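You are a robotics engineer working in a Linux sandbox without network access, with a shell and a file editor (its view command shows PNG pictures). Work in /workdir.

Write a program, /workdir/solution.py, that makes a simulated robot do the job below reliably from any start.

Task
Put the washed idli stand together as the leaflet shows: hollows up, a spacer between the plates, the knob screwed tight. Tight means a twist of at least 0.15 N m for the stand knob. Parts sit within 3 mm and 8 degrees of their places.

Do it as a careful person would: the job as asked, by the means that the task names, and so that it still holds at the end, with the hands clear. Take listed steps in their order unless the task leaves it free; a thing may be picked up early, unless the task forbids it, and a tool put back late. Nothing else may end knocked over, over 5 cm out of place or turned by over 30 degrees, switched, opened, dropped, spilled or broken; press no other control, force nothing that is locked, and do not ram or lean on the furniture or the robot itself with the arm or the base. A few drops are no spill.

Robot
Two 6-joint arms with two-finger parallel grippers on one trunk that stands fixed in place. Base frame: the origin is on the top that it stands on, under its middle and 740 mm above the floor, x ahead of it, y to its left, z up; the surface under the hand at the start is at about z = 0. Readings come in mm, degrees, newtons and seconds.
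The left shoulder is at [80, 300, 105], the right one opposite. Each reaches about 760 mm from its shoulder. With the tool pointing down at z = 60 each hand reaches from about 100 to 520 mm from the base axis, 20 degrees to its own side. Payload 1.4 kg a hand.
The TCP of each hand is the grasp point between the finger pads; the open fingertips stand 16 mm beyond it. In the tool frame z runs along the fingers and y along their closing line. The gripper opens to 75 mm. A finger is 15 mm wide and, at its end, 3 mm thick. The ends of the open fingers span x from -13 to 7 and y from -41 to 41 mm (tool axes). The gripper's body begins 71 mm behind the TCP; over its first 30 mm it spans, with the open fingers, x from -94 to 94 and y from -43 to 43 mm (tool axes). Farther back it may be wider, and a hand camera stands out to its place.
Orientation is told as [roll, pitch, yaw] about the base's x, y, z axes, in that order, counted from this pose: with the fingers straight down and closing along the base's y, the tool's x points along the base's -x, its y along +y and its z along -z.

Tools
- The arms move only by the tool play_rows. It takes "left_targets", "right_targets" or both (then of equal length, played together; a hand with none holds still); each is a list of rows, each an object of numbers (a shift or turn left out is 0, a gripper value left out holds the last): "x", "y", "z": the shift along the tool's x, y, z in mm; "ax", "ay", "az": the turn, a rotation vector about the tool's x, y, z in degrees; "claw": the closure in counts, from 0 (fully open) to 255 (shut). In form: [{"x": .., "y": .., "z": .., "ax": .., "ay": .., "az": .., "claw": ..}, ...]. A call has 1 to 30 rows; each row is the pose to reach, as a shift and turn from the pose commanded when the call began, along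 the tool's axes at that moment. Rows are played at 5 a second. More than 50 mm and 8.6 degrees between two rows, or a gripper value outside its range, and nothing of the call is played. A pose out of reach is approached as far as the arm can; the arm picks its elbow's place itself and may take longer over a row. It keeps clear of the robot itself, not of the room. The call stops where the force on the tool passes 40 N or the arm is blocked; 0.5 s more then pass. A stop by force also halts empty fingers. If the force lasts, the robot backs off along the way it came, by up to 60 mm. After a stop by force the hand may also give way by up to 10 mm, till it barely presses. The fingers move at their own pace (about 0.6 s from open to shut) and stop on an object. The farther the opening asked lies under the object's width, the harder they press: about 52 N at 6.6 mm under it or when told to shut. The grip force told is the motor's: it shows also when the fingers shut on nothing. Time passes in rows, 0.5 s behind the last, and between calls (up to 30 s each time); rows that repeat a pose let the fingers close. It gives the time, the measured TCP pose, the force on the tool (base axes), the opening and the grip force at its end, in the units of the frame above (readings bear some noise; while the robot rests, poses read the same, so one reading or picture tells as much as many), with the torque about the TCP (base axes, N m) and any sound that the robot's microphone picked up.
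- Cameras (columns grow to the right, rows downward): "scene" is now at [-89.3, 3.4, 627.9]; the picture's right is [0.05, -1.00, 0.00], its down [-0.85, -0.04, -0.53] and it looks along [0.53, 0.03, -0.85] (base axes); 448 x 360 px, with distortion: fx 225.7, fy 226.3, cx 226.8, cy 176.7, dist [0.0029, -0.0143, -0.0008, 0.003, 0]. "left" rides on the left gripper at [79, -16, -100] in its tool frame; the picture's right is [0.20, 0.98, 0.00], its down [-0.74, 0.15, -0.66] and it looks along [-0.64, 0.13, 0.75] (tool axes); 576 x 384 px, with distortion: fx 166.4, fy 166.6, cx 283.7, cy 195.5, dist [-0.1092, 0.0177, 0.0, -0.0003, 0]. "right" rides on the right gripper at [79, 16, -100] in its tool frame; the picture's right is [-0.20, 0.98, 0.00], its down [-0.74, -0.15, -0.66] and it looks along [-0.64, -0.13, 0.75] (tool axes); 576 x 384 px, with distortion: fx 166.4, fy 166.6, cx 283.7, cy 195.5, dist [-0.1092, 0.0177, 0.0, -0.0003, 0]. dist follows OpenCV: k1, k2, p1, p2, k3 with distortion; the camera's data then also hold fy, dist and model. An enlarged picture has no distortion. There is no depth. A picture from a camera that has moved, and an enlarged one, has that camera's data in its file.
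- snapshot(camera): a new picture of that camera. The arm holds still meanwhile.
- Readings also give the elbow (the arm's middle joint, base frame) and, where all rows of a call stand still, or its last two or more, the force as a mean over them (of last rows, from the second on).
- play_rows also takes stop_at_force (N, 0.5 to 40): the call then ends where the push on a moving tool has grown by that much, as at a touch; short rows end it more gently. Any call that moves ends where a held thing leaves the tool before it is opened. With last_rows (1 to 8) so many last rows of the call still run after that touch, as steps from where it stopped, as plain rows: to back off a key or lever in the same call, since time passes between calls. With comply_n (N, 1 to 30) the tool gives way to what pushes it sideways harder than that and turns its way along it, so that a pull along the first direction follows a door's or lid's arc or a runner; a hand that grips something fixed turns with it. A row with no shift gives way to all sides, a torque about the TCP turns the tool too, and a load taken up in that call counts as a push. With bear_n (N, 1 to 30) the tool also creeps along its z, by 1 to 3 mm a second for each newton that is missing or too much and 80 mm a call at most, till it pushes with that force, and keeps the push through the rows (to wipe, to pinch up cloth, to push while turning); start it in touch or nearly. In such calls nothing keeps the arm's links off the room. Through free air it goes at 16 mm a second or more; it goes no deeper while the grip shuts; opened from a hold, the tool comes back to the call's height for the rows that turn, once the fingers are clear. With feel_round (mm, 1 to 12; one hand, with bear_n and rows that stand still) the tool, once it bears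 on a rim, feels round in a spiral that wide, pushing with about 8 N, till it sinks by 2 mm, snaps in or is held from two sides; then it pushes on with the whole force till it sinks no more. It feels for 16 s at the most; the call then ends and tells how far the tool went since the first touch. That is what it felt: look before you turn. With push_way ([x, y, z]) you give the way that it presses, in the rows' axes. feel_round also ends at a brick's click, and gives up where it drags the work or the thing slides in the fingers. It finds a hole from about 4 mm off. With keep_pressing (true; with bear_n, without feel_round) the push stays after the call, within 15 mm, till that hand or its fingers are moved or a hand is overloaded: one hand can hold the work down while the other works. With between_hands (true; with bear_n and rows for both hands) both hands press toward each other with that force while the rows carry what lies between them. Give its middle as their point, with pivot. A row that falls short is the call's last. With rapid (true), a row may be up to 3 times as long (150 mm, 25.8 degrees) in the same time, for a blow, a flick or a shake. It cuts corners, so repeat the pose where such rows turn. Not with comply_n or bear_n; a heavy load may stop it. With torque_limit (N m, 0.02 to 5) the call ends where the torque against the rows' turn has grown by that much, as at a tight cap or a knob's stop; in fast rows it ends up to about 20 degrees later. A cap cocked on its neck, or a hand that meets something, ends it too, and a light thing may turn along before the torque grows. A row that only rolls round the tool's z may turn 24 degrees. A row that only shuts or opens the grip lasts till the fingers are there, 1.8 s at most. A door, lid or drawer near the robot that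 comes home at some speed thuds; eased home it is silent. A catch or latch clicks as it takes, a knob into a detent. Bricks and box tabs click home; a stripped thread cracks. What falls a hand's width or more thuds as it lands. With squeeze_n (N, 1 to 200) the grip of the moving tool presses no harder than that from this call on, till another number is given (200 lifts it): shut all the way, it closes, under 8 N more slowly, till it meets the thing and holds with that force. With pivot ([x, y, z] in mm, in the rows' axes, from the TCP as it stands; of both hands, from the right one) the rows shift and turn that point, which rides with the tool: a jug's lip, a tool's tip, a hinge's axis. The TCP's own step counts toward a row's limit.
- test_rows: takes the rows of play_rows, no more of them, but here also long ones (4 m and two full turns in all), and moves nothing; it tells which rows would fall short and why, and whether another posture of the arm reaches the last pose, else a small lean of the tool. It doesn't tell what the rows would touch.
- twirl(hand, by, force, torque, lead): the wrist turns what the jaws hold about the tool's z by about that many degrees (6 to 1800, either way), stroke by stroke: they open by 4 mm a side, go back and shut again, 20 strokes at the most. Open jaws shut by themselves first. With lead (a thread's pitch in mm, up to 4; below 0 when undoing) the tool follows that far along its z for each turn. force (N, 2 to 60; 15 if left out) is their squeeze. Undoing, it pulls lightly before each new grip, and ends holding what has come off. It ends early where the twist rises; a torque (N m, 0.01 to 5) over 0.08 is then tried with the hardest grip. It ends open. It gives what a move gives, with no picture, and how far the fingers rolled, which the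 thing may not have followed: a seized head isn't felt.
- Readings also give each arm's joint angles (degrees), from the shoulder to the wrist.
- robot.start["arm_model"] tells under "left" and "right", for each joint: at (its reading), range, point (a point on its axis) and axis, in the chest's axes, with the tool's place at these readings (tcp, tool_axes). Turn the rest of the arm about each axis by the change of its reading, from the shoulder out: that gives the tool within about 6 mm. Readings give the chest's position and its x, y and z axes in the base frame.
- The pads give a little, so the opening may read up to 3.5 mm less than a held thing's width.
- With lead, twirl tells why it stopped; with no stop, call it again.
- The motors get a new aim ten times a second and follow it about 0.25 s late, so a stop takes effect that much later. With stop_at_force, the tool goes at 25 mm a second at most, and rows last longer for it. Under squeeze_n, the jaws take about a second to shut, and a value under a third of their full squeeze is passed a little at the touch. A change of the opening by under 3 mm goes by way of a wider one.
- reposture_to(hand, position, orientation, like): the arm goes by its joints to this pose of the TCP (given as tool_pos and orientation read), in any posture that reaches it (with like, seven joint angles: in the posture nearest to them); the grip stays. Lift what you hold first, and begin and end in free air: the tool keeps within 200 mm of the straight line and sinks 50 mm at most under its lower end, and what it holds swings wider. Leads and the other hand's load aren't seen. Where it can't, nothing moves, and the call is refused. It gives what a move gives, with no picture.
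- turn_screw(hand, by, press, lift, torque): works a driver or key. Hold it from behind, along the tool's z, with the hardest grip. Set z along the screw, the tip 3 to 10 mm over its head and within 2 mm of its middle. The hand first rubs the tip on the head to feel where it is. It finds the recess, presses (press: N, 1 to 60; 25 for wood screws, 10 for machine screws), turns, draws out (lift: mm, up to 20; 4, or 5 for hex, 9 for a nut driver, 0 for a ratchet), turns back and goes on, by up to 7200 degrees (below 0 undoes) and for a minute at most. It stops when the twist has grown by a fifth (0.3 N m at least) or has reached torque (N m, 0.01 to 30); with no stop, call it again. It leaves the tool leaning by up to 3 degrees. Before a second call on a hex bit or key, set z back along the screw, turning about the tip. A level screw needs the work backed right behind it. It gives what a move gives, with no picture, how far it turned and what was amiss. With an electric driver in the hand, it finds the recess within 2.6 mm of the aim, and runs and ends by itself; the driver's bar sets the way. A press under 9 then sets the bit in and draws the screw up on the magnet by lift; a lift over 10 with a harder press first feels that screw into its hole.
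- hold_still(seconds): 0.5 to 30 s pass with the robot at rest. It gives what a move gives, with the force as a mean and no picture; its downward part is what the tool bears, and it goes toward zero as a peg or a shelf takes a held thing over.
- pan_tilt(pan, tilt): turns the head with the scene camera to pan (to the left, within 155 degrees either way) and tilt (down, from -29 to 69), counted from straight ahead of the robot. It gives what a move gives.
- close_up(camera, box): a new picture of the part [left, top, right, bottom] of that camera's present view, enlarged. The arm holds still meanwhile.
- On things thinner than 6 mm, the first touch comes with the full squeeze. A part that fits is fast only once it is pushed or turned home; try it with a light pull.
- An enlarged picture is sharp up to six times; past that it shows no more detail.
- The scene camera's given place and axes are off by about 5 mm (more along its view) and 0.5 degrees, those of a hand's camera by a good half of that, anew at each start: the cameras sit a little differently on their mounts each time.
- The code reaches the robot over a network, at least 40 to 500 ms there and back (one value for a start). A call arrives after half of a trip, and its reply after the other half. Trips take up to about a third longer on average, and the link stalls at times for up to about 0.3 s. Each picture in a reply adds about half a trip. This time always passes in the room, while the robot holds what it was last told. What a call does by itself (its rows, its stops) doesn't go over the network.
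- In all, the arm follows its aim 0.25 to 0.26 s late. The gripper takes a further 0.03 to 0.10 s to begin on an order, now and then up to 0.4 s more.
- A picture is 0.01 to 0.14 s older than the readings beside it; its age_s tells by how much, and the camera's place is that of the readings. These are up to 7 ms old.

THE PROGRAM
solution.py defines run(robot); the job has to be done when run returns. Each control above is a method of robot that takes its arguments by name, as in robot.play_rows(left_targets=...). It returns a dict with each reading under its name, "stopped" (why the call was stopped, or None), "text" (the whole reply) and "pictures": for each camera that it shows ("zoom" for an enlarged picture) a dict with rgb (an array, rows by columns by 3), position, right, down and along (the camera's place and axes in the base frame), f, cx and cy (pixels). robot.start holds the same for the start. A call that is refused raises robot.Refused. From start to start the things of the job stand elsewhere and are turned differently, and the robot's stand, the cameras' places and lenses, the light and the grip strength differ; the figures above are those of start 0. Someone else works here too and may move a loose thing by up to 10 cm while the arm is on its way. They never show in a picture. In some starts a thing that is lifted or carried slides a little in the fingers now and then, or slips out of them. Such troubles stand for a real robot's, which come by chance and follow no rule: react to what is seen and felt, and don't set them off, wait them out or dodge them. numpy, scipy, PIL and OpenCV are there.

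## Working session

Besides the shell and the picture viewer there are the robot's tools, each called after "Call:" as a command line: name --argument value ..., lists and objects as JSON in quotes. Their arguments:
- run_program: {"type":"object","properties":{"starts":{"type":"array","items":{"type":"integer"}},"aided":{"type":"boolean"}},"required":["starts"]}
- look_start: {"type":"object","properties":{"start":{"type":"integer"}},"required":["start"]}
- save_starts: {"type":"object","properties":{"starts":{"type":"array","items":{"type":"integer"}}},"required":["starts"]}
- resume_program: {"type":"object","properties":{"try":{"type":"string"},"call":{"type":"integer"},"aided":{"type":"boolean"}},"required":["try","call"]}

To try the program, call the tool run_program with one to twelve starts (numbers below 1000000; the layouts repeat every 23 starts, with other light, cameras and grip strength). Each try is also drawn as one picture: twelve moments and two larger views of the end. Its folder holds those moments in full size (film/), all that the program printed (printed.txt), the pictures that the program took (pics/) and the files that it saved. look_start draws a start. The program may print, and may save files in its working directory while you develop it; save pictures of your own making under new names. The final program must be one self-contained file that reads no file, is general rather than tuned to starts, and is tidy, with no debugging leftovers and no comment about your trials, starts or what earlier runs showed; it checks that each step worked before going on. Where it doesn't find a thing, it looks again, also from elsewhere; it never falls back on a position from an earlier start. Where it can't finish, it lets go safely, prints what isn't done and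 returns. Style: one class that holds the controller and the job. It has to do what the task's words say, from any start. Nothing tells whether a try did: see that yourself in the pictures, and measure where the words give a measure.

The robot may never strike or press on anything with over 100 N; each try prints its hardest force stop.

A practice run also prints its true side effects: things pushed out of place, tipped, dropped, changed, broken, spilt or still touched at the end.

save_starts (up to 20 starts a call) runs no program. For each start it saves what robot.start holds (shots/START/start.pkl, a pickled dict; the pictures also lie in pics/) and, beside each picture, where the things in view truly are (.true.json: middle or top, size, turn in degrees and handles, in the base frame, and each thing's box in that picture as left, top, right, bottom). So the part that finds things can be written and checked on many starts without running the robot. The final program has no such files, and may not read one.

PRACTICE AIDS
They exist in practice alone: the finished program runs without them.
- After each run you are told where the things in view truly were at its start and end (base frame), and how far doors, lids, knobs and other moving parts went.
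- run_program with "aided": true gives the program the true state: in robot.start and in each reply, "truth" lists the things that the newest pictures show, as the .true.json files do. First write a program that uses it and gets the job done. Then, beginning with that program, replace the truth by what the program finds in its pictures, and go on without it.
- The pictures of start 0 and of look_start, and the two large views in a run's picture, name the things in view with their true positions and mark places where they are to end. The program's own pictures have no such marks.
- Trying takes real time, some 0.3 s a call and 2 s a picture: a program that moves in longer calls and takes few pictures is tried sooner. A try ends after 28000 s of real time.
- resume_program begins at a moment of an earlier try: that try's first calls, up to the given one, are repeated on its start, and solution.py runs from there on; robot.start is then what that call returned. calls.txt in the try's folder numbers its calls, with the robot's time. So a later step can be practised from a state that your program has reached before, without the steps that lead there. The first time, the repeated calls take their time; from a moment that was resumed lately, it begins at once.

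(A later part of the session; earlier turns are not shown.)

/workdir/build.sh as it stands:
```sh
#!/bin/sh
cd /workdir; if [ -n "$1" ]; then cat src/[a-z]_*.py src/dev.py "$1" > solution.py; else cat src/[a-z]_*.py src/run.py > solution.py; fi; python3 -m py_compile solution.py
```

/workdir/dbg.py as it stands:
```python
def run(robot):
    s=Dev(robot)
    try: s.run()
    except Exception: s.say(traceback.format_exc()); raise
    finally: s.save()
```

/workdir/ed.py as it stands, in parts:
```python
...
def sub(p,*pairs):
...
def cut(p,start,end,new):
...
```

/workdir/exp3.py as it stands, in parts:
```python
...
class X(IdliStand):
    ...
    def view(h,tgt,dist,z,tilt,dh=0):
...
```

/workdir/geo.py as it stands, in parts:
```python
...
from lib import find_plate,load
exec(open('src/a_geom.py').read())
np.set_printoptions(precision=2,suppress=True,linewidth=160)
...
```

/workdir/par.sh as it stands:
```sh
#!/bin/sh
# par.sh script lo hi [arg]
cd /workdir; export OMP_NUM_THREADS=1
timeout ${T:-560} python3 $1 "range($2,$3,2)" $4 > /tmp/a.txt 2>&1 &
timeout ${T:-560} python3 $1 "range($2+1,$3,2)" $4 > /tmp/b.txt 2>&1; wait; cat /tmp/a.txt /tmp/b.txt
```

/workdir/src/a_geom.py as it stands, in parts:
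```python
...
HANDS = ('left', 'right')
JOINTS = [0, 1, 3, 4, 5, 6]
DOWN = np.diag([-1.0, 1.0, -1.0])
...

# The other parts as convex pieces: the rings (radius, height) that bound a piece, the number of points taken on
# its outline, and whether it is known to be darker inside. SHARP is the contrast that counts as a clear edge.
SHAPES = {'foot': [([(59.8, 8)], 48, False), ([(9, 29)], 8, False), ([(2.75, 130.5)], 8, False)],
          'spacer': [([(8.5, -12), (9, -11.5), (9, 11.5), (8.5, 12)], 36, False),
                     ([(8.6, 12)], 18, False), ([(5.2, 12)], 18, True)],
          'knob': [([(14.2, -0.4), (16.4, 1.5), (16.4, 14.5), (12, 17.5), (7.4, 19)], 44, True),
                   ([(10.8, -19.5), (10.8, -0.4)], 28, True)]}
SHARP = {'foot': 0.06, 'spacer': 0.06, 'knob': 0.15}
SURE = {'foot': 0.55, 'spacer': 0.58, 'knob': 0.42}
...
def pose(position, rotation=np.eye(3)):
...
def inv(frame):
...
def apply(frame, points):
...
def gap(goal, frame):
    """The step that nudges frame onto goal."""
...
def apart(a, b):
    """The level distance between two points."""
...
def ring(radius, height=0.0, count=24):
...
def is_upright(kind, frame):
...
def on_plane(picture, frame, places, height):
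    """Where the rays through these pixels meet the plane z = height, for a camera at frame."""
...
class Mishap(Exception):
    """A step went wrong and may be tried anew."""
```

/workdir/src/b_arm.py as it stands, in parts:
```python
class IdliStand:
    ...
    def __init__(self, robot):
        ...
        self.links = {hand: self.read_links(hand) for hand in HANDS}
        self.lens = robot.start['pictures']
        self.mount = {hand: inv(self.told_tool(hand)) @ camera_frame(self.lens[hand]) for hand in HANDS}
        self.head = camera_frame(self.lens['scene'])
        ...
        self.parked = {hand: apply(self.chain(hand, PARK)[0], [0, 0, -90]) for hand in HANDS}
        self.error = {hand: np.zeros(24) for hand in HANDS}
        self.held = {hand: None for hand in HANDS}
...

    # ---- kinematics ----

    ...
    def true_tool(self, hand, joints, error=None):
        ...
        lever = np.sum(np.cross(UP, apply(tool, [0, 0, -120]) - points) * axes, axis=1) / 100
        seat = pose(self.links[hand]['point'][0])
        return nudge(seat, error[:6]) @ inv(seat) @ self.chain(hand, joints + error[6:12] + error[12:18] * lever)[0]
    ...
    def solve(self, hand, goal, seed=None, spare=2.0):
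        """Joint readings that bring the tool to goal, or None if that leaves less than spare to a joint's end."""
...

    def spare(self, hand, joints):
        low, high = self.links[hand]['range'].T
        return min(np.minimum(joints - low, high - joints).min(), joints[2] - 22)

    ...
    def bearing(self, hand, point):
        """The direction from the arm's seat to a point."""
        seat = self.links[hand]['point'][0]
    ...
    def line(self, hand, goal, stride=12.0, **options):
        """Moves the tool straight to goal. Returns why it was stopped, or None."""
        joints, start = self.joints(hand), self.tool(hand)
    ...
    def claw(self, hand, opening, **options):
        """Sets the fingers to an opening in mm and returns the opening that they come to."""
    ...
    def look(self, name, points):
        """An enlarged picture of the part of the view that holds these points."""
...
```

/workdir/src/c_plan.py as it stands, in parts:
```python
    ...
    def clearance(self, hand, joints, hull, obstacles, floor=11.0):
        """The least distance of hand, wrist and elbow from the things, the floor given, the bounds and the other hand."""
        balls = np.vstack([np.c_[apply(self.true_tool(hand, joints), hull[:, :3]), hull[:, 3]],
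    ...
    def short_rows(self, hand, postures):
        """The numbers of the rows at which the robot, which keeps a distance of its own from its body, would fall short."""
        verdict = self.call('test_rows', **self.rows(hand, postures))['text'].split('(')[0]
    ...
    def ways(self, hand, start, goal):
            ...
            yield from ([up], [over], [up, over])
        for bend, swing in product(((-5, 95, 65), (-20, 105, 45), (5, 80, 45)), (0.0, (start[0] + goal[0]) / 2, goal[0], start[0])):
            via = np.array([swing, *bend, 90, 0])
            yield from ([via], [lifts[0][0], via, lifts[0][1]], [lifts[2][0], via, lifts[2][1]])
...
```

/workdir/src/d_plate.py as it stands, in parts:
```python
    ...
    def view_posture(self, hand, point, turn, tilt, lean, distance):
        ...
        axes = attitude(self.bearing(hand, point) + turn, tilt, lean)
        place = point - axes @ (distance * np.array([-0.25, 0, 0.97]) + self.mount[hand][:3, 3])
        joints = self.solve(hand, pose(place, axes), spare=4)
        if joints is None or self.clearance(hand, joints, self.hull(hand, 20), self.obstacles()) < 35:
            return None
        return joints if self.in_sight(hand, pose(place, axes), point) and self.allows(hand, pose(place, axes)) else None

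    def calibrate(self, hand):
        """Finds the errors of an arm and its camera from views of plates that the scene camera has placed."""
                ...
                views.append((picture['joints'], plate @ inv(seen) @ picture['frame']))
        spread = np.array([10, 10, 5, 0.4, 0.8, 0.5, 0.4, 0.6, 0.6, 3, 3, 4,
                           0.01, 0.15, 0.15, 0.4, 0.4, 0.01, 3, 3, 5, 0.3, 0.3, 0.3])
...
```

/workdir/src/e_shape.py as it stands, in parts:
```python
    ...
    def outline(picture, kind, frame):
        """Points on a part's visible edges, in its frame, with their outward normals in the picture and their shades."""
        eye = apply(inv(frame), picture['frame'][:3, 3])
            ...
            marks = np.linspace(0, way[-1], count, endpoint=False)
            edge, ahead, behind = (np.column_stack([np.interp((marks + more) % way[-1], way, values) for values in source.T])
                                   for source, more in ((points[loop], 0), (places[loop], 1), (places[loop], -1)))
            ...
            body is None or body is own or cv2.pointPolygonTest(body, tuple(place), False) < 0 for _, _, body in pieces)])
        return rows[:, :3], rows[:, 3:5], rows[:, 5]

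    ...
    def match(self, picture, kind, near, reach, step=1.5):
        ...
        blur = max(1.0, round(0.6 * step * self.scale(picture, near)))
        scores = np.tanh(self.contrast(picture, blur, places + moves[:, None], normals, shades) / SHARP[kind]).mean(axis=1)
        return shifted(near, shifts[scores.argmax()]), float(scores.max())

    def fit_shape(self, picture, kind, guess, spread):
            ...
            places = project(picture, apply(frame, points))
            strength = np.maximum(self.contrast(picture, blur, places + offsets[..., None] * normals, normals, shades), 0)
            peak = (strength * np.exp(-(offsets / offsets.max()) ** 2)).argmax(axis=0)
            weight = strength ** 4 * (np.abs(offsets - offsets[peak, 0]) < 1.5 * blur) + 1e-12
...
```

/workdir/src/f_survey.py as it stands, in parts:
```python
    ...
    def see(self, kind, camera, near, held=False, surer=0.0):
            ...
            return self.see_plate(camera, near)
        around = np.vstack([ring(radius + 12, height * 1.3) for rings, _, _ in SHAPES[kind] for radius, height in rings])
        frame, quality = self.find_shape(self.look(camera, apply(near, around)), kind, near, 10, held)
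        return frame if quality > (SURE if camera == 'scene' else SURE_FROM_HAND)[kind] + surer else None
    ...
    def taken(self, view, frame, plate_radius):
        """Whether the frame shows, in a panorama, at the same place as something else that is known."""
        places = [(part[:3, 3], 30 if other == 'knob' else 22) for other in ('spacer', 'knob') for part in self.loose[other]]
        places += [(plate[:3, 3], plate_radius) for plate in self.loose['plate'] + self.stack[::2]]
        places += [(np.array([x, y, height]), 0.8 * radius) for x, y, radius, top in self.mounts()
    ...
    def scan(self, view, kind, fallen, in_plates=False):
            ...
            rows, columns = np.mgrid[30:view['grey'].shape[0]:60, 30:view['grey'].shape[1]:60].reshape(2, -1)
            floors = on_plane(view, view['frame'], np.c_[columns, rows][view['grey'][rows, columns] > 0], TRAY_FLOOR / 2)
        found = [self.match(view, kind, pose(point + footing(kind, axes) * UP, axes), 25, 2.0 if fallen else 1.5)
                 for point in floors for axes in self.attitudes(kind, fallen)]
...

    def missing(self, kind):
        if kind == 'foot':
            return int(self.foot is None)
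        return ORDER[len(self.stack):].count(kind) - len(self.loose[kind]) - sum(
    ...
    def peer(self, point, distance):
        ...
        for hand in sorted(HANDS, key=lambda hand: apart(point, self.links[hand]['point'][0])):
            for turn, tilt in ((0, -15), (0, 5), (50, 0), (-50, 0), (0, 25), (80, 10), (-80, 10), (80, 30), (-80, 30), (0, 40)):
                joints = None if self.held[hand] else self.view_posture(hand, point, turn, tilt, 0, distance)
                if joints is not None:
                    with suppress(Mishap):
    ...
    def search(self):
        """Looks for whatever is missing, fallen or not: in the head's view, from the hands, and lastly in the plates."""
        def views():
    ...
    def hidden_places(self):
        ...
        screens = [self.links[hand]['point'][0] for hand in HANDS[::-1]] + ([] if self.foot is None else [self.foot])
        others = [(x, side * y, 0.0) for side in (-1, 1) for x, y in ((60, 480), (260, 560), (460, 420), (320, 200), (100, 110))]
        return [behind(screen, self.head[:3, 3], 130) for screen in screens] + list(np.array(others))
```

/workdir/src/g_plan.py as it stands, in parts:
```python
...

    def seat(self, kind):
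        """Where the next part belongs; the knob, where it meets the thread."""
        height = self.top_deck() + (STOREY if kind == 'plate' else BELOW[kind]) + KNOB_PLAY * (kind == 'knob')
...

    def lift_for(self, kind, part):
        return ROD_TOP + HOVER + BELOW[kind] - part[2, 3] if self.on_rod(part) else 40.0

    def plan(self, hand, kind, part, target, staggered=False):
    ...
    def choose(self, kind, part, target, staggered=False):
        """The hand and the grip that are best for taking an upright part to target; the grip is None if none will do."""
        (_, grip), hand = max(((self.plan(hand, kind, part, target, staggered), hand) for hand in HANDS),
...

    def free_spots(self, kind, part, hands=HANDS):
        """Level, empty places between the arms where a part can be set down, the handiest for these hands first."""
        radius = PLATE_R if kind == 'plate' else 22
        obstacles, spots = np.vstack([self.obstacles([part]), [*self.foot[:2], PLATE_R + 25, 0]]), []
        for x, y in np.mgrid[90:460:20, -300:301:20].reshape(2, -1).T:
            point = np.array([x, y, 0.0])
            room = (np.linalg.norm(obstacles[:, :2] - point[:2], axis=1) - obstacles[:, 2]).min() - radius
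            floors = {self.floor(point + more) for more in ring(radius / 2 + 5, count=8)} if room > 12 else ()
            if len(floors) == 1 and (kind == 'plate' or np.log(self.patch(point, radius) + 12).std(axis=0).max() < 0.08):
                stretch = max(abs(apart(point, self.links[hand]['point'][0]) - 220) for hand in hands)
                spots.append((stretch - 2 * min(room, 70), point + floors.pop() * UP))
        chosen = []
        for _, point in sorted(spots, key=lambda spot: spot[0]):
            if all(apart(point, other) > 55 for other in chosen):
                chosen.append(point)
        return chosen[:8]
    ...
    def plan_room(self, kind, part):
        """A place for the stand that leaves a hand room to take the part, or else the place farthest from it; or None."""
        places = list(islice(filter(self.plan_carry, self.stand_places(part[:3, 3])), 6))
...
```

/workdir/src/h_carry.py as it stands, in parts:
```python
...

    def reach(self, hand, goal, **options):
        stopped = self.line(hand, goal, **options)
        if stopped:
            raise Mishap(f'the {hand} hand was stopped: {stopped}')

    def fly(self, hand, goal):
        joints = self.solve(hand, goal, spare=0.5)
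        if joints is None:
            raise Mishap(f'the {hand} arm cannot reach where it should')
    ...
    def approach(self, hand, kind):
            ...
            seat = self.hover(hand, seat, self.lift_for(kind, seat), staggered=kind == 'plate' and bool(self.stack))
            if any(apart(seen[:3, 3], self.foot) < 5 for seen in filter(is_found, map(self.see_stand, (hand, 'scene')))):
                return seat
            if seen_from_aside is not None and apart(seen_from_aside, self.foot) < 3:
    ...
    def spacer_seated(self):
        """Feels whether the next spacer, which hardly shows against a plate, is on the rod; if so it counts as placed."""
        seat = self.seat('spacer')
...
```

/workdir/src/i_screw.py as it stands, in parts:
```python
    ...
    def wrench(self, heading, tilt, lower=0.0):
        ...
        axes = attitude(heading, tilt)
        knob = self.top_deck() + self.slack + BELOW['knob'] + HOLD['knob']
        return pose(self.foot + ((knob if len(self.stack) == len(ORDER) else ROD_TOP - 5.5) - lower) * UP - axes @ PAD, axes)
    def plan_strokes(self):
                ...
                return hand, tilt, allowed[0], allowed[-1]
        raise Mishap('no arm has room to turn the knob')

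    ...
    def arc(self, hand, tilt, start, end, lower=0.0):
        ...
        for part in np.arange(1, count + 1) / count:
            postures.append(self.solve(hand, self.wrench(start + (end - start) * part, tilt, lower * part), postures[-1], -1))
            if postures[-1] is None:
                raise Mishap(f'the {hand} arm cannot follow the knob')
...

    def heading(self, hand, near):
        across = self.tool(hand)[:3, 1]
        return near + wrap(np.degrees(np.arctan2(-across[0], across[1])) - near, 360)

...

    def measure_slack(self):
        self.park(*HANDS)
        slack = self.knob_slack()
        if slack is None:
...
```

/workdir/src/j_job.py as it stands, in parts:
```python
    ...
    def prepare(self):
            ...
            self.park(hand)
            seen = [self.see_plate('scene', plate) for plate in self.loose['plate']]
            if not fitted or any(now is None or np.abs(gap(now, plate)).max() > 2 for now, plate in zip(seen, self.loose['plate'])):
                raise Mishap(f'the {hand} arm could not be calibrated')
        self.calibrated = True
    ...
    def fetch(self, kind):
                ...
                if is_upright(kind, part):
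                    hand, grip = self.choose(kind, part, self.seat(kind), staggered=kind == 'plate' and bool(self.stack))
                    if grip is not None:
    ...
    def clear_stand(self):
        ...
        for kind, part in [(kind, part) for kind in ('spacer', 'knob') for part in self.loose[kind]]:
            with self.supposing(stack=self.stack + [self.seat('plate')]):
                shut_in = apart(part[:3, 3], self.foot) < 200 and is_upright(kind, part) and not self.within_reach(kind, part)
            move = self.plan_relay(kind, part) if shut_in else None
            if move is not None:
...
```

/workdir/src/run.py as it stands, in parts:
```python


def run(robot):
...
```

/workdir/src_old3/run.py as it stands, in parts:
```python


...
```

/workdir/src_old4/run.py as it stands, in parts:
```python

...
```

```bash
cd /workdir && cat > p1.py <<'EOF'
from ed import *
import re,glob
for f in glob.glob('src/[a-z]_*.py'):
    s=open(f).read()
    s=s.replace("self.links[hand]['point'][0]","self.shoulder[hand]")
    open(f,'w').write(s)
sub('b_arm.py',"        self.lens = robot.start['pictures']\n","        self.shoulder = {hand: self.links[hand]['point'][0] for hand in HANDS}\n        self.lens = robot.start['pictures']\n")
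cut('b_arm.py',"        self.error = {hand","    # ---- kinematics",'''        self.error = {hand: np.zeros(24) for hand in HANDS}  # of the arm's seat, joint zeros, sag and camera
        self.calibrated = False
        self.view = None  # the head's last panorama
        self.bounds = []  # the walls and the leaflet, each as a frame and a width
        self.verdicts = {}  # whether the robot allows a pose
        self.spoilt = []  # grips that have failed
        self.loose = {'plate': [], 'spacer': [], 'knob': []}
        self.held = {hand: None for hand in HANDS}  # the kind of the part and its pose in the tool's frame
        self.origin = None  # where the held part was taken from
        self.foot = None  # the place of the stand
        self.home = None  # the place that it came from, while it is set aside
        self.stack = []  # the poses of the parts that are on the rod
        self.slack = KNOB_PLAY  # the way that the knob has still to go
        self.tight = False

''')
sub('b_arm.py',"""        seat = self.shoulder[hand]
        return np.degrees(np.arctan2(point[1] - seat[1], point[0] - seat[0]))""","""        return np.degrees(np.arctan2(point[1] - self.shoulder[hand][1], point[0] - self.shoulder[hand][0]))""",
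 "The direction from the arm's seat to a point.","The direction from the arm's shoulder to a point.",
 "    def spare(self, hand, joints):\n",'    def spare(self, hand, joints):\n        """The least angle that is left to the end of a joint or to a straight elbow."""\n')
cut('a_geom.py',"JOINTS = ","# The other parts as convex",'''JOINTS = [0, 1, 3, 4, 5, 6]  # the readings that belong to a real joint
DOWN = np.diag([-1.0, 1.0, -1.0])  # the tool's axes with the fingers straight down
UP = np.array([0.0, 0.0, 1.0])
PARK = np.array([0.0, -45.0, 105.0, 15.0, 90.0, 0.0])  # a posture out of the head's view
STIFFNESS = np.array([80.0, 80.0, 80.0, 10.0, 10.0, 10.0])  # of the joints, in N m / rad
PAD = np.array([1.5, 0.0, 9.0])  # where the fingers pinch, in the tool's frame
COUNTER = (-60.0, -780.0), (640.0, 780.0)  # the corners of the area that is searched

ORDER = ('plate', 'spacer') * 3 + ('plate', 'knob')  # as in the leaflet, where each plate is turned 45 degrees on
ATTEMPTS = 8  # at one step
HOVER = 14.0  # the gap over the rod's tip at which parts are carried
PRESS = 24.0  # N on the stand while the knob is tightened
TWIST, AMPLE_TWIST = 0.25, 0.75  # readings in N m that show a tight knob, with and without the stand slipping round

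# Sizes of the things in mm. A plate's frame lies in the middle of its deck, its x through a hollow; the frames of a
# spacer and of the knob lie at half their height. BELOW is a part's depth under its frame, MOUTH that of its bore's
# lower end, WIDTH its size between the fingers and HOLD the height over its frame at which it is pinched.
PLATE_R, DECK, RIM = 80.0, 13.7, 10.3
BELOW = {'foot': 0.0, 'plate': DECK, 'spacer': 12.0, 'knob': 19.5}
MOUTH = {'plate': 3.0, 'spacer': 12.0, 'knob': 19.5}
WIDTH = {'plate': 3.0, 'spacer': 18.0, 'knob': 34.0, 'rod': 8.0}
HOLD = {'spacer': 8.0, 'knob': 9.0}
ROD_TOP, PITCH = 131.0, 1.25
FIRST_DECK, STOREY, KNOB_PLAY = 32.7, 27.0, 7.6
TRAY_FLOOR, LEAFLET, LEAFLET_LEAN = 4.0, 420.0, 35.0
STEAM_HOLES = np.array([[r * np.cos(a + k * np.pi / 2), r * np.sin(a + k * np.pi / 2), 0.0] for k in range(4)
                        for r, a in ((54, np.pi / 4), (67, np.pi / 4 - 0.1), (67, np.pi / 4 + 0.1))])

''')
sub('a_geom.py',"SHARP is the contrast that counts as a clear edge.\n","SHARP is the contrast that counts as a clear edge,\n# SURE the share of the outline that must show for a part to count as seen.\n")
sub('c_plan.py',"The least distance of hand, wrist and elbow from the things, the floor given, the bounds and the other hand.","The least distance of hand, wrist and elbow from the things, the floor, the bounds and the other hand.",
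 "The numbers of the rows at which the robot, which keeps a distance of its own from its body, would fall short.","The numbers of the rows at which the robot, which keeps clear of its own body, would fall short.",
 """        for bend, swing in product(((-5, 95, 65), (-20, 105, 45), (5, 80, 45)), (0.0, (start[0] + goal[0]) / 2, goal[0], start[0])):
""","""        swings = 0.0, (start[0] + goal[0]) / 2, goal[0], start[0]
        for bend, swing in product(((-5, 95, 65), (-20, 105, 45), (5, 80, 45)), swings):
""")
sub('d_plate.py',"""        place = point - axes @ (distance * np.array([-0.25, 0, 0.97]) + self.mount[hand][:3, 3])
        joints = self.solve(hand, pose(place, axes), spare=4)
""","""        tool = pose(point - axes @ (distance * np.array([-0.25, 0, 0.97]) + self.mount[hand][:3, 3]), axes)
        joints = self.solve(hand, tool, spare=4)
""","self.in_sight(hand, pose(place, axes), point) and self.allows(hand, pose(place, axes))","self.in_sight(hand, tool, point) and self.allows(hand, tool)")
cut('d_plate.py','    def calibrate(',"        spread = np.array([10, 10, 5",'''    def view_plates(self, hand):
        """Looks at the nearest plates from many sides. Returns the joint readings and true camera pose of each view."""
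        views = []
        plates = sorted(self.loose['plate'], key=lambda plate: apart(plate[:3, 3], self.shoulder[hand]))[:3]
        self.claw(hand, 16)
        for index, turn, tilt, lean in (
                (0, -75, 12, 0), (0, -30, 35, 0), (0, 0, 3, 0), (0, 75, 12, 0), (1, 60, 20, -15),
                (1, 0, 35, 0), (1, -10, 5, 12), (1, -70, 20, 10), (2, 0, 35, 0), (0, 35, 25, 15)):
            plate = plates[index % len(plates)]
            joints = next(filter(is_found, (
                self.view_posture(hand, plate[:3, 3], turn * part, tilt + more, lean, distance)
                for part, more, distance in ((1, 0, 200), (1, 8, 200), (0.6, 8, 220), (0.6, 12, 260)))), None)
            route = None if joints is None else self.route(hand, joints, margin=35)
            if route is None:
                continue
            self.follow(hand, route)
            picture = self.look(hand, apply(plate, ring(92)))
            for seen in self.find_plates(picture, plate, 35)[:1]:
                views.append((picture['joints'], plate @ inv(seen) @ picture['frame']))
        return views

    def calibrate(self, hand):
        """Fits the errors of an arm and its camera to plates that the head has placed. Returns whether they fit."""
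        views = self.view_plates(hand)
''')
sub('e_shape.py',"Points on a part's visible edges, in its frame, with their outward normals in the picture and their shades.","Points on a part's visible edges, in its frame, with their outward normals in the picture and shades.")
cut('e_shape.py',"            edge, ahead, behind = ","        return rows[:, :3]",'''            edge, after, before = (
                np.column_stack([np.interp((marks + more) % way[-1], way, values) for values in source.T])
                for source, more in ((points[loop], 0), (places[loop], 1), (places[loop], -1)))
            normals = (after - before) @ [[0, -1], [1, 0]]
            normals /= np.linalg.norm(normals, axis=1)[:, None] + 1e-9
            pieces.append((np.c_[edge, normals, np.full(len(edge), shade)], (after + before) / 2 + normals,
                           places[loop] if len(rings) > 1 else None))

        def is_hidden(place, own):
            return any(body is not None and body is not own and cv2.pointPolygonTest(body, tuple(place), False) >= 0
                       for _, _, body in pieces)

        rows = np.array([row for piece, outside, own in pieces for row, place in zip(piece, outside)
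                         if own is None or not is_hidden(place, own)])
''')
sub('e_shape.py',"""        scores = np.tanh(self.contrast(picture, blur, places + moves[:, None], normals, shades) / SHARP[kind]).mean(axis=1)
""","""        strength = self.contrast(picture, blur, places + moves[:, None], normals, shades)
        scores = np.tanh(strength / SHARP[kind]).mean(axis=1)
""","""            strength = np.maximum(self.contrast(picture, blur, places + offsets[..., None] * normals, normals, shades), 0)
""","""            strength = self.contrast(picture, blur, places + offsets[..., None] * normals, normals, shades).clip(0)
""")
sub('f_survey.py',"""        around = np.vstack([ring(radius + 12, height * 1.3) for rings, _, _ in SHAPES[kind] for radius, height in rings])
""","""        around = np.vstack([ring(r + 12, height * 1.3) for rings, _, _ in SHAPES[kind] for r, height in rings])
""","""        places = [(part[:3, 3], 30 if other == 'knob' else 22) for other in ('spacer', 'knob') for part in self.loose[other]]
""","""        places = [(part[:3, 3], radius) for kind, radius in (('spacer', 22), ('knob', 30)) for part in self.loose[kind]]
""","""            floors = on_plane(view, view['frame'], np.c_[columns, rows][view['grey'][rows, columns] > 0], TRAY_FLOOR / 2)
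""","""            shown = np.c_[columns, rows][view['grey'][rows, columns] > 0]
            floors = on_plane(view, view['frame'], shown, TRAY_FLOOR / 2)
""","""(50, 0), (-50, 0), (0, 25), (80, 10), (-80, 10), (80, 30), (-80, 30), (0, 40)):
""","""(50, 0), (-50, 0), (0, 25),
                               (80, 10), (-80, 10), (80, 30), (-80, 30), (0, 40)):
""","in the head's view, from the hands, and lastly in the plates.","from the head, from the hands, and lastly in the plates.",
"""        others = [(x, side * y, 0.0) for side in (-1, 1) for x, y in ((60, 480), (260, 560), (460, 420), (320, 200), (100, 110))]
""","""        others = [(x, side * y, 0.0) for side in (-1, 1)
                  for x, y in ((60, 480), (260, 560), (460, 420), (320, 200), (100, 110))]
""")
sub('g_plan.py',"The hand and the grip that are best for taking an upright part to target; the grip is None if none will do.","The best hand and grip for taking an upright part to target; the grip is None if none will do.",
"A place for the stand that leaves a hand room to take the part, or else the place farthest from it; or None.","A place for the stand that leaves a hand room to take the part, else the one farthest from it; or None.")
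cut('g_plan.py','    def free_spots(',"        chosen = []",'''    def free_spots(self, kind, part, hands=HANDS):
        """Level, empty places between the arms where a part can be set down, the handiest for these hands first."""
        def is_bare(point):
            return kind == 'plate' or np.log(self.patch(point, radius) + 12).std(axis=0).max() < 0.08

        radius = PLATE_R if kind == 'plate' else 22
        obstacles, spots = np.vstack([self.obstacles([part]), [*self.foot[:2], PLATE_R + 25, 0]]), []
        for x, y in np.mgrid[90:460:20, -300:301:20].reshape(2, -1).T:
            point = np.array([x, y, 0.0])
            room = (np.linalg.norm(obstacles[:, :2] - point[:2], axis=1) - obstacles[:, 2]).min() - radius
            floors = {self.floor(point + more) for more in ring(radius / 2 + 5, count=8)} if room > 12 else ()
            if len(floors) == 1 and is_bare(point):
                stretch = max(abs(apart(point, self.shoulder[hand]) - 220) for hand in hands)
                spots.append((stretch - 2 * min(room, 70), point + floors.pop() * UP))
''')
sub('h_carry.py',"""            if any(apart(seen[:3, 3], self.foot) < 5 for seen in filter(is_found, map(self.see_stand, (hand, 'scene')))):
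""","""            sights = filter(is_found, map(self.see_stand, (hand, 'scene')))
            if any(apart(seen[:3, 3], self.foot) < 5 for seen in sights):
""","Feels whether the next spacer, which hardly shows against a plate, is on the rod; if so it counts as placed.","Feels whether the next spacer, which hardly shows on a plate, is in place, and if so counts it as placed.")
cut('i_screw.py',"        knob = self.top_deck() + self.slack","        raise Mishap('no arm has room to turn",'''        height = ROD_TOP - 5.5
        if len(self.stack) == len(ORDER):
            height = self.top_deck() + self.slack + BELOW['knob'] + HOLD['knob']
        return pose(self.foot + (height - lower) * UP - axes @ PAD, axes)

    def swing(self, hand, tilt, way):
        """The farthest heading, one way round, to which the hand can swing about the knob."""
        heading, hull, obstacles = self.bearing(hand, self.foot), self.hull(hand, 50), self.obstacles([self.foot])
        for further in heading + way * np.arange(0, 63, 6.2):
            if self.ease(hand, self.wrench(further, tilt), 14, hull, obstacles) == -np.inf:
                break
            heading = further
        return heading

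    def plan_strokes(self):
        """The hand and its tilt for turning the knob, and the headings at which a stroke begins and ends."""
        options = []
        for hand, tilt in product(HANDS, (22, 30, 38)):
            first, last = self.swing(hand, tilt, 1), self.swing(hand, tilt, -1)
            options.append((first - last - tilt - apart(self.foot, self.shoulder[hand]) / 10, hand, tilt, first, last))
        for _, hand, tilt, first, last in sorted(options, reverse=True):
            allowed = [angle for angle in np.linspace(first, last, 9) if self.allows(hand, self.wrench(angle, tilt))]
            if allowed and allowed[0] - allowed[-1] > 25:
                return hand, tilt, allowed[0], allowed[-1]
''')
sub('i_screw.py',"""            postures.append(self.solve(hand, self.wrench(start + (end - start) * part, tilt, lower * part), postures[-1], -1))
""","""            goal = self.wrench(start + (end - start) * part, tilt, lower * part)
            postures.append(self.solve(hand, goal, postures[-1], spare=-1.0))
""","    def heading(self, hand, near):\n",'    def heading(self, hand, near):\n        """The hand\'s present heading, within half a turn of near."""\n',
"    def measure_slack(self):\n",'    def measure_slack(self):\n        """Takes the hands out of the head\'s view and measures how far the knob has still to go."""\n')
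sub('j_job.py',"""            seen = [self.see_plate('scene', plate) for plate in self.loose['plate']]
            if not fitted or any(now is None or np.abs(gap(now, plate)).max() > 2 for now, plate in zip(seen, self.loose['plate'])):
""","""            pairs = [(self.see_plate('scene', plate), plate) for plate in self.loose['plate']]
            if not fitted or any(now is None or np.abs(gap(now, before)).max() > 2 for now, before in pairs):
""","hand, grip = self.choose(kind, part, self.seat(kind), staggered=kind == 'plate' and bool(self.stack))","hand, grip = self.choose(kind, part, self.seat(kind), self.is_staggered(kind))",
"""            with self.supposing(stack=self.stack + [self.seat('plate')]):
                shut_in = apart(part[:3, 3], self.foot) < 200 and is_upright(kind, part) and not self.within_reach(kind, part)
""","""            if apart(part[:3, 3], self.foot) >= 200 or not is_upright(kind, part):
                continue
            with self.supposing(stack=self.stack + [self.seat('plate')]):
                shut_in = not self.within_reach(kind, part)
""")
sub('h_carry.py',"staggered=kind == 'plate' and bool(self.stack))","self.is_staggered(kind))")
sub('f_survey.py',"    def seat(self, kind):\n",'''    def is_staggered(self, kind):
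        """Whether the next part's turn matters: a plate's hollows go between those of the plate below."""
        return kind == 'plate' and bool(self.stack)

    def seat(self, kind):
''')
for f in sorted(glob.glob('src/[a-z]_*.py')):
    s=open(f).read().strip('\n')+'\n'
    open(f,'w').write(s+('\n\n' if f.endswith('a_geom.py') else '' if f.endswith('j_job.py') else '\n'))
EOF
python3 p1.py; ./build.sh; awk 'length>120{print FILENAME":"FNR": "$0}' solution.py; wc solution.py; python3 - <<'EOF'
import ast,re,collections
src=open('/workdir/solution.py').read(); t=ast.parse(src)
words=collections.Counter(re.findall(r'[A-Za-z_]\w*',src))
defs=[n.name for n in ast.walk(t) if isinstance(n,(ast.FunctionDef,ast.ClassDef))]+[a.asname or a.name for n in ast.walk(t) if isinstance(n,(ast.Import,ast.ImportFrom)) for a in n.names]
defs+=[x.id for n in t.body if isinstance(n,ast.Assign) for x in ast.walk(n.targets[0]) if isinstance(x,ast.Name)]
print('unused',[d for d in defs if words[d]<2])
used=collections.Counter(n.attr for n in ast.walk(t) if isinstance(n,ast.Attribute))
cls=[n for n in t.body if isinstance(n,ast.ClassDef)][-1]
print('methods unused',[m.name for m in cls.body if isinstance(m,ast.FunctionDef) and not used[m.name]])
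for f in ast.walk(t):
    if isinstance(f,ast.FunctionDef):
        loads={n.id for n in ast.walk(f) if isinstance(n,ast.Name) and isinstance(n.ctx,ast.Load)}
        st={n.id for n in ast.walk(f) if isinstance(n,ast.Name) and isinstance(n.ctx,ast.Store)}|{a.arg for a in f.args.args}
        u=st-loads-{'_'}
        if u: print(f.name,u)
print([m.name for m in cls.body if isinstance(m,ast.FunctionDef) and not ast.get_docstring(m)])
print(re.findall(r'\n\n\n\n|\S\n    def |\S\n    # --|\n\n\n    ',src))
EOF
```

```text
!!SUB /workdir/src/f_survey.py 0 '    def seat(self, kind):\n'
 1775 11458 94251 solution.py
unused ['__init__']
methods unused ['__init__']
['__init__', 'read_links', 'true_camera', 'jacobian', 'told_tool', 'tool', 'call', 'camera', 'follow', 'is_parked', 'park', 'missing', 'note', 'top_plate', 'see_stand', 'on_rod', 'lift_for', 'within_reach', 'reach', 'fly', 'holds', 'run']
['d\n    def ', 'd\n    def ', 'd\n    def ', 'd\n    def ', 'd\n    def ', 'd\n    def ', 'd\n    def ', 'r\n    def ']
```

```bash
cd /workdir && cat > p1.py <<'EOF'
from ed import *
sub('g_plan.py',"    def seat(self, kind):\n",'''    def is_staggered(self, kind):
        """Whether the next part's turn matters: a plate's hollows go between those of the plate below."""
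        return kind == 'plate' and bool(self.stack)

    def seat(self, kind):
''',"    def lift_for(self, kind, part):\n",'    def lift_for(self, kind, part):\n        """How far a part must be lifted to come clear of the rod or of its place on the counter."""\n')
sub('f_survey.py',"    def missing(self, kind):\n",'    def missing(self, kind):\n        """How many things of this kind are still needed and not found."""\n')
sub('h_carry.py',"    def reach(self, hand, goal, **options):\n",'    def reach(self, hand, goal, **options):\n        """Moves the tool straight to goal."""\n',
"    def fly(self, hand, goal):\n",'    def fly(self, hand, goal):\n        """Moves the tool to goal on a way that keeps clear of things."""\n')
sub('b_arm.py','"""Moves the tool straight to goal. Returns why it was stopped, or None."""','"""Tries to move the tool straight to goal. Returns why it was stopped, or None."""')
EOF
python3 p1.py; ./build.sh; grep -n "def run\b\|def run(" solution.py; head -5 lay.py; T=500 ./par.sh dry.py 23 43 | cut -c1-220
```

```text
1771:    def run(self):
1782:def run(robot):
"""offline layouts from truth: layout(n) -> planner with stubbed robot checks"""
from t5 import *
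import os
if not os.path.exists('lay.pkl'):
    out={}
23 L0 v9 v8 <stand to [430. -35.]> pR sL pL sL pL sR pL kR  26s
25 L2 v8 v9 pL SHIFT spacer sR down[ 210. -140.]/26 sR pR sR <plate to [448. 356.]> pL sL pR kR  24s
27 L4 v9 v8 <plate to [189. 440.]> pL sR pL sL pL sL pR kL  24s
29 L6 v8 v9 pR sR pR sR pL sL pR <stand to [331. -49.]> kR  26s
31 L8 v8 v9 pR sL pL SHIFT spacer sR down[ 150. -100.]/16 sR <plate to [ 403. -474.]> pL sR pR kR  26s
33 L10 v9 v8 pL sL pL sR pL sL pR <stand to [344.  21.]> kR  27s
35 L12 v9 v9 <plate to [ 284. -276.]> pR sR pL sL pR sL pL kR  20s
37 L14 v9 v8 pL <spacer to [289. 265.]> sR pL sL pR sL pL kR  20s
39 L16 v9 v8 pL sL pR sR pL sL pR <knob to [ 350. -292.]> kR  23s
41 L18 v10 v8 pL sL pL sL pL <spacer to [ 171. -432.]> sR pR kR  20s
24 L1 v9 v9 pR sR pL <spacer to [198.  26.]> sL pR sL pL kR  24s
26 L3 v10 v9 pR sR pL sL pR sR <plate to [499. 288.]> pL kR  22s
28 L5 v8 v9 pR sR pR sL pL <stand to [363. -71.]> sR pL kR  21s
30 L7 v8 v9 <plate to [ 215. -262.]> pR sR pR sL pR sR pL kR  23s
32 L9 v10 v8 pL sL pR sL pL sL pL <knob to [ 437. -220.]> kR  24s
34 L11 v9 v9 <plate to [ 285. -301.]> pR sL pR sL pR sR pL kR  18s
36 L13 v9 v10 pR sR pR <spacer to [236. -30.]> sL pR sR pL kR  21s
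38 L15 v9 v9 pR <stand to [ 329. -122.]> sL pR sR pR sL pL kR  19s
40 L17 v8 v9 pL sL pR sL <stand to [ 161. -149.]> pR sR pL kR  17s
42 L19 v9 v10 <plate to [ 363. -251.]> pR sR pL sR pR sL pL kR  23s
```

```bash
cd /workdir && ./build.sh dbg.py
```

```text
(no output)
```

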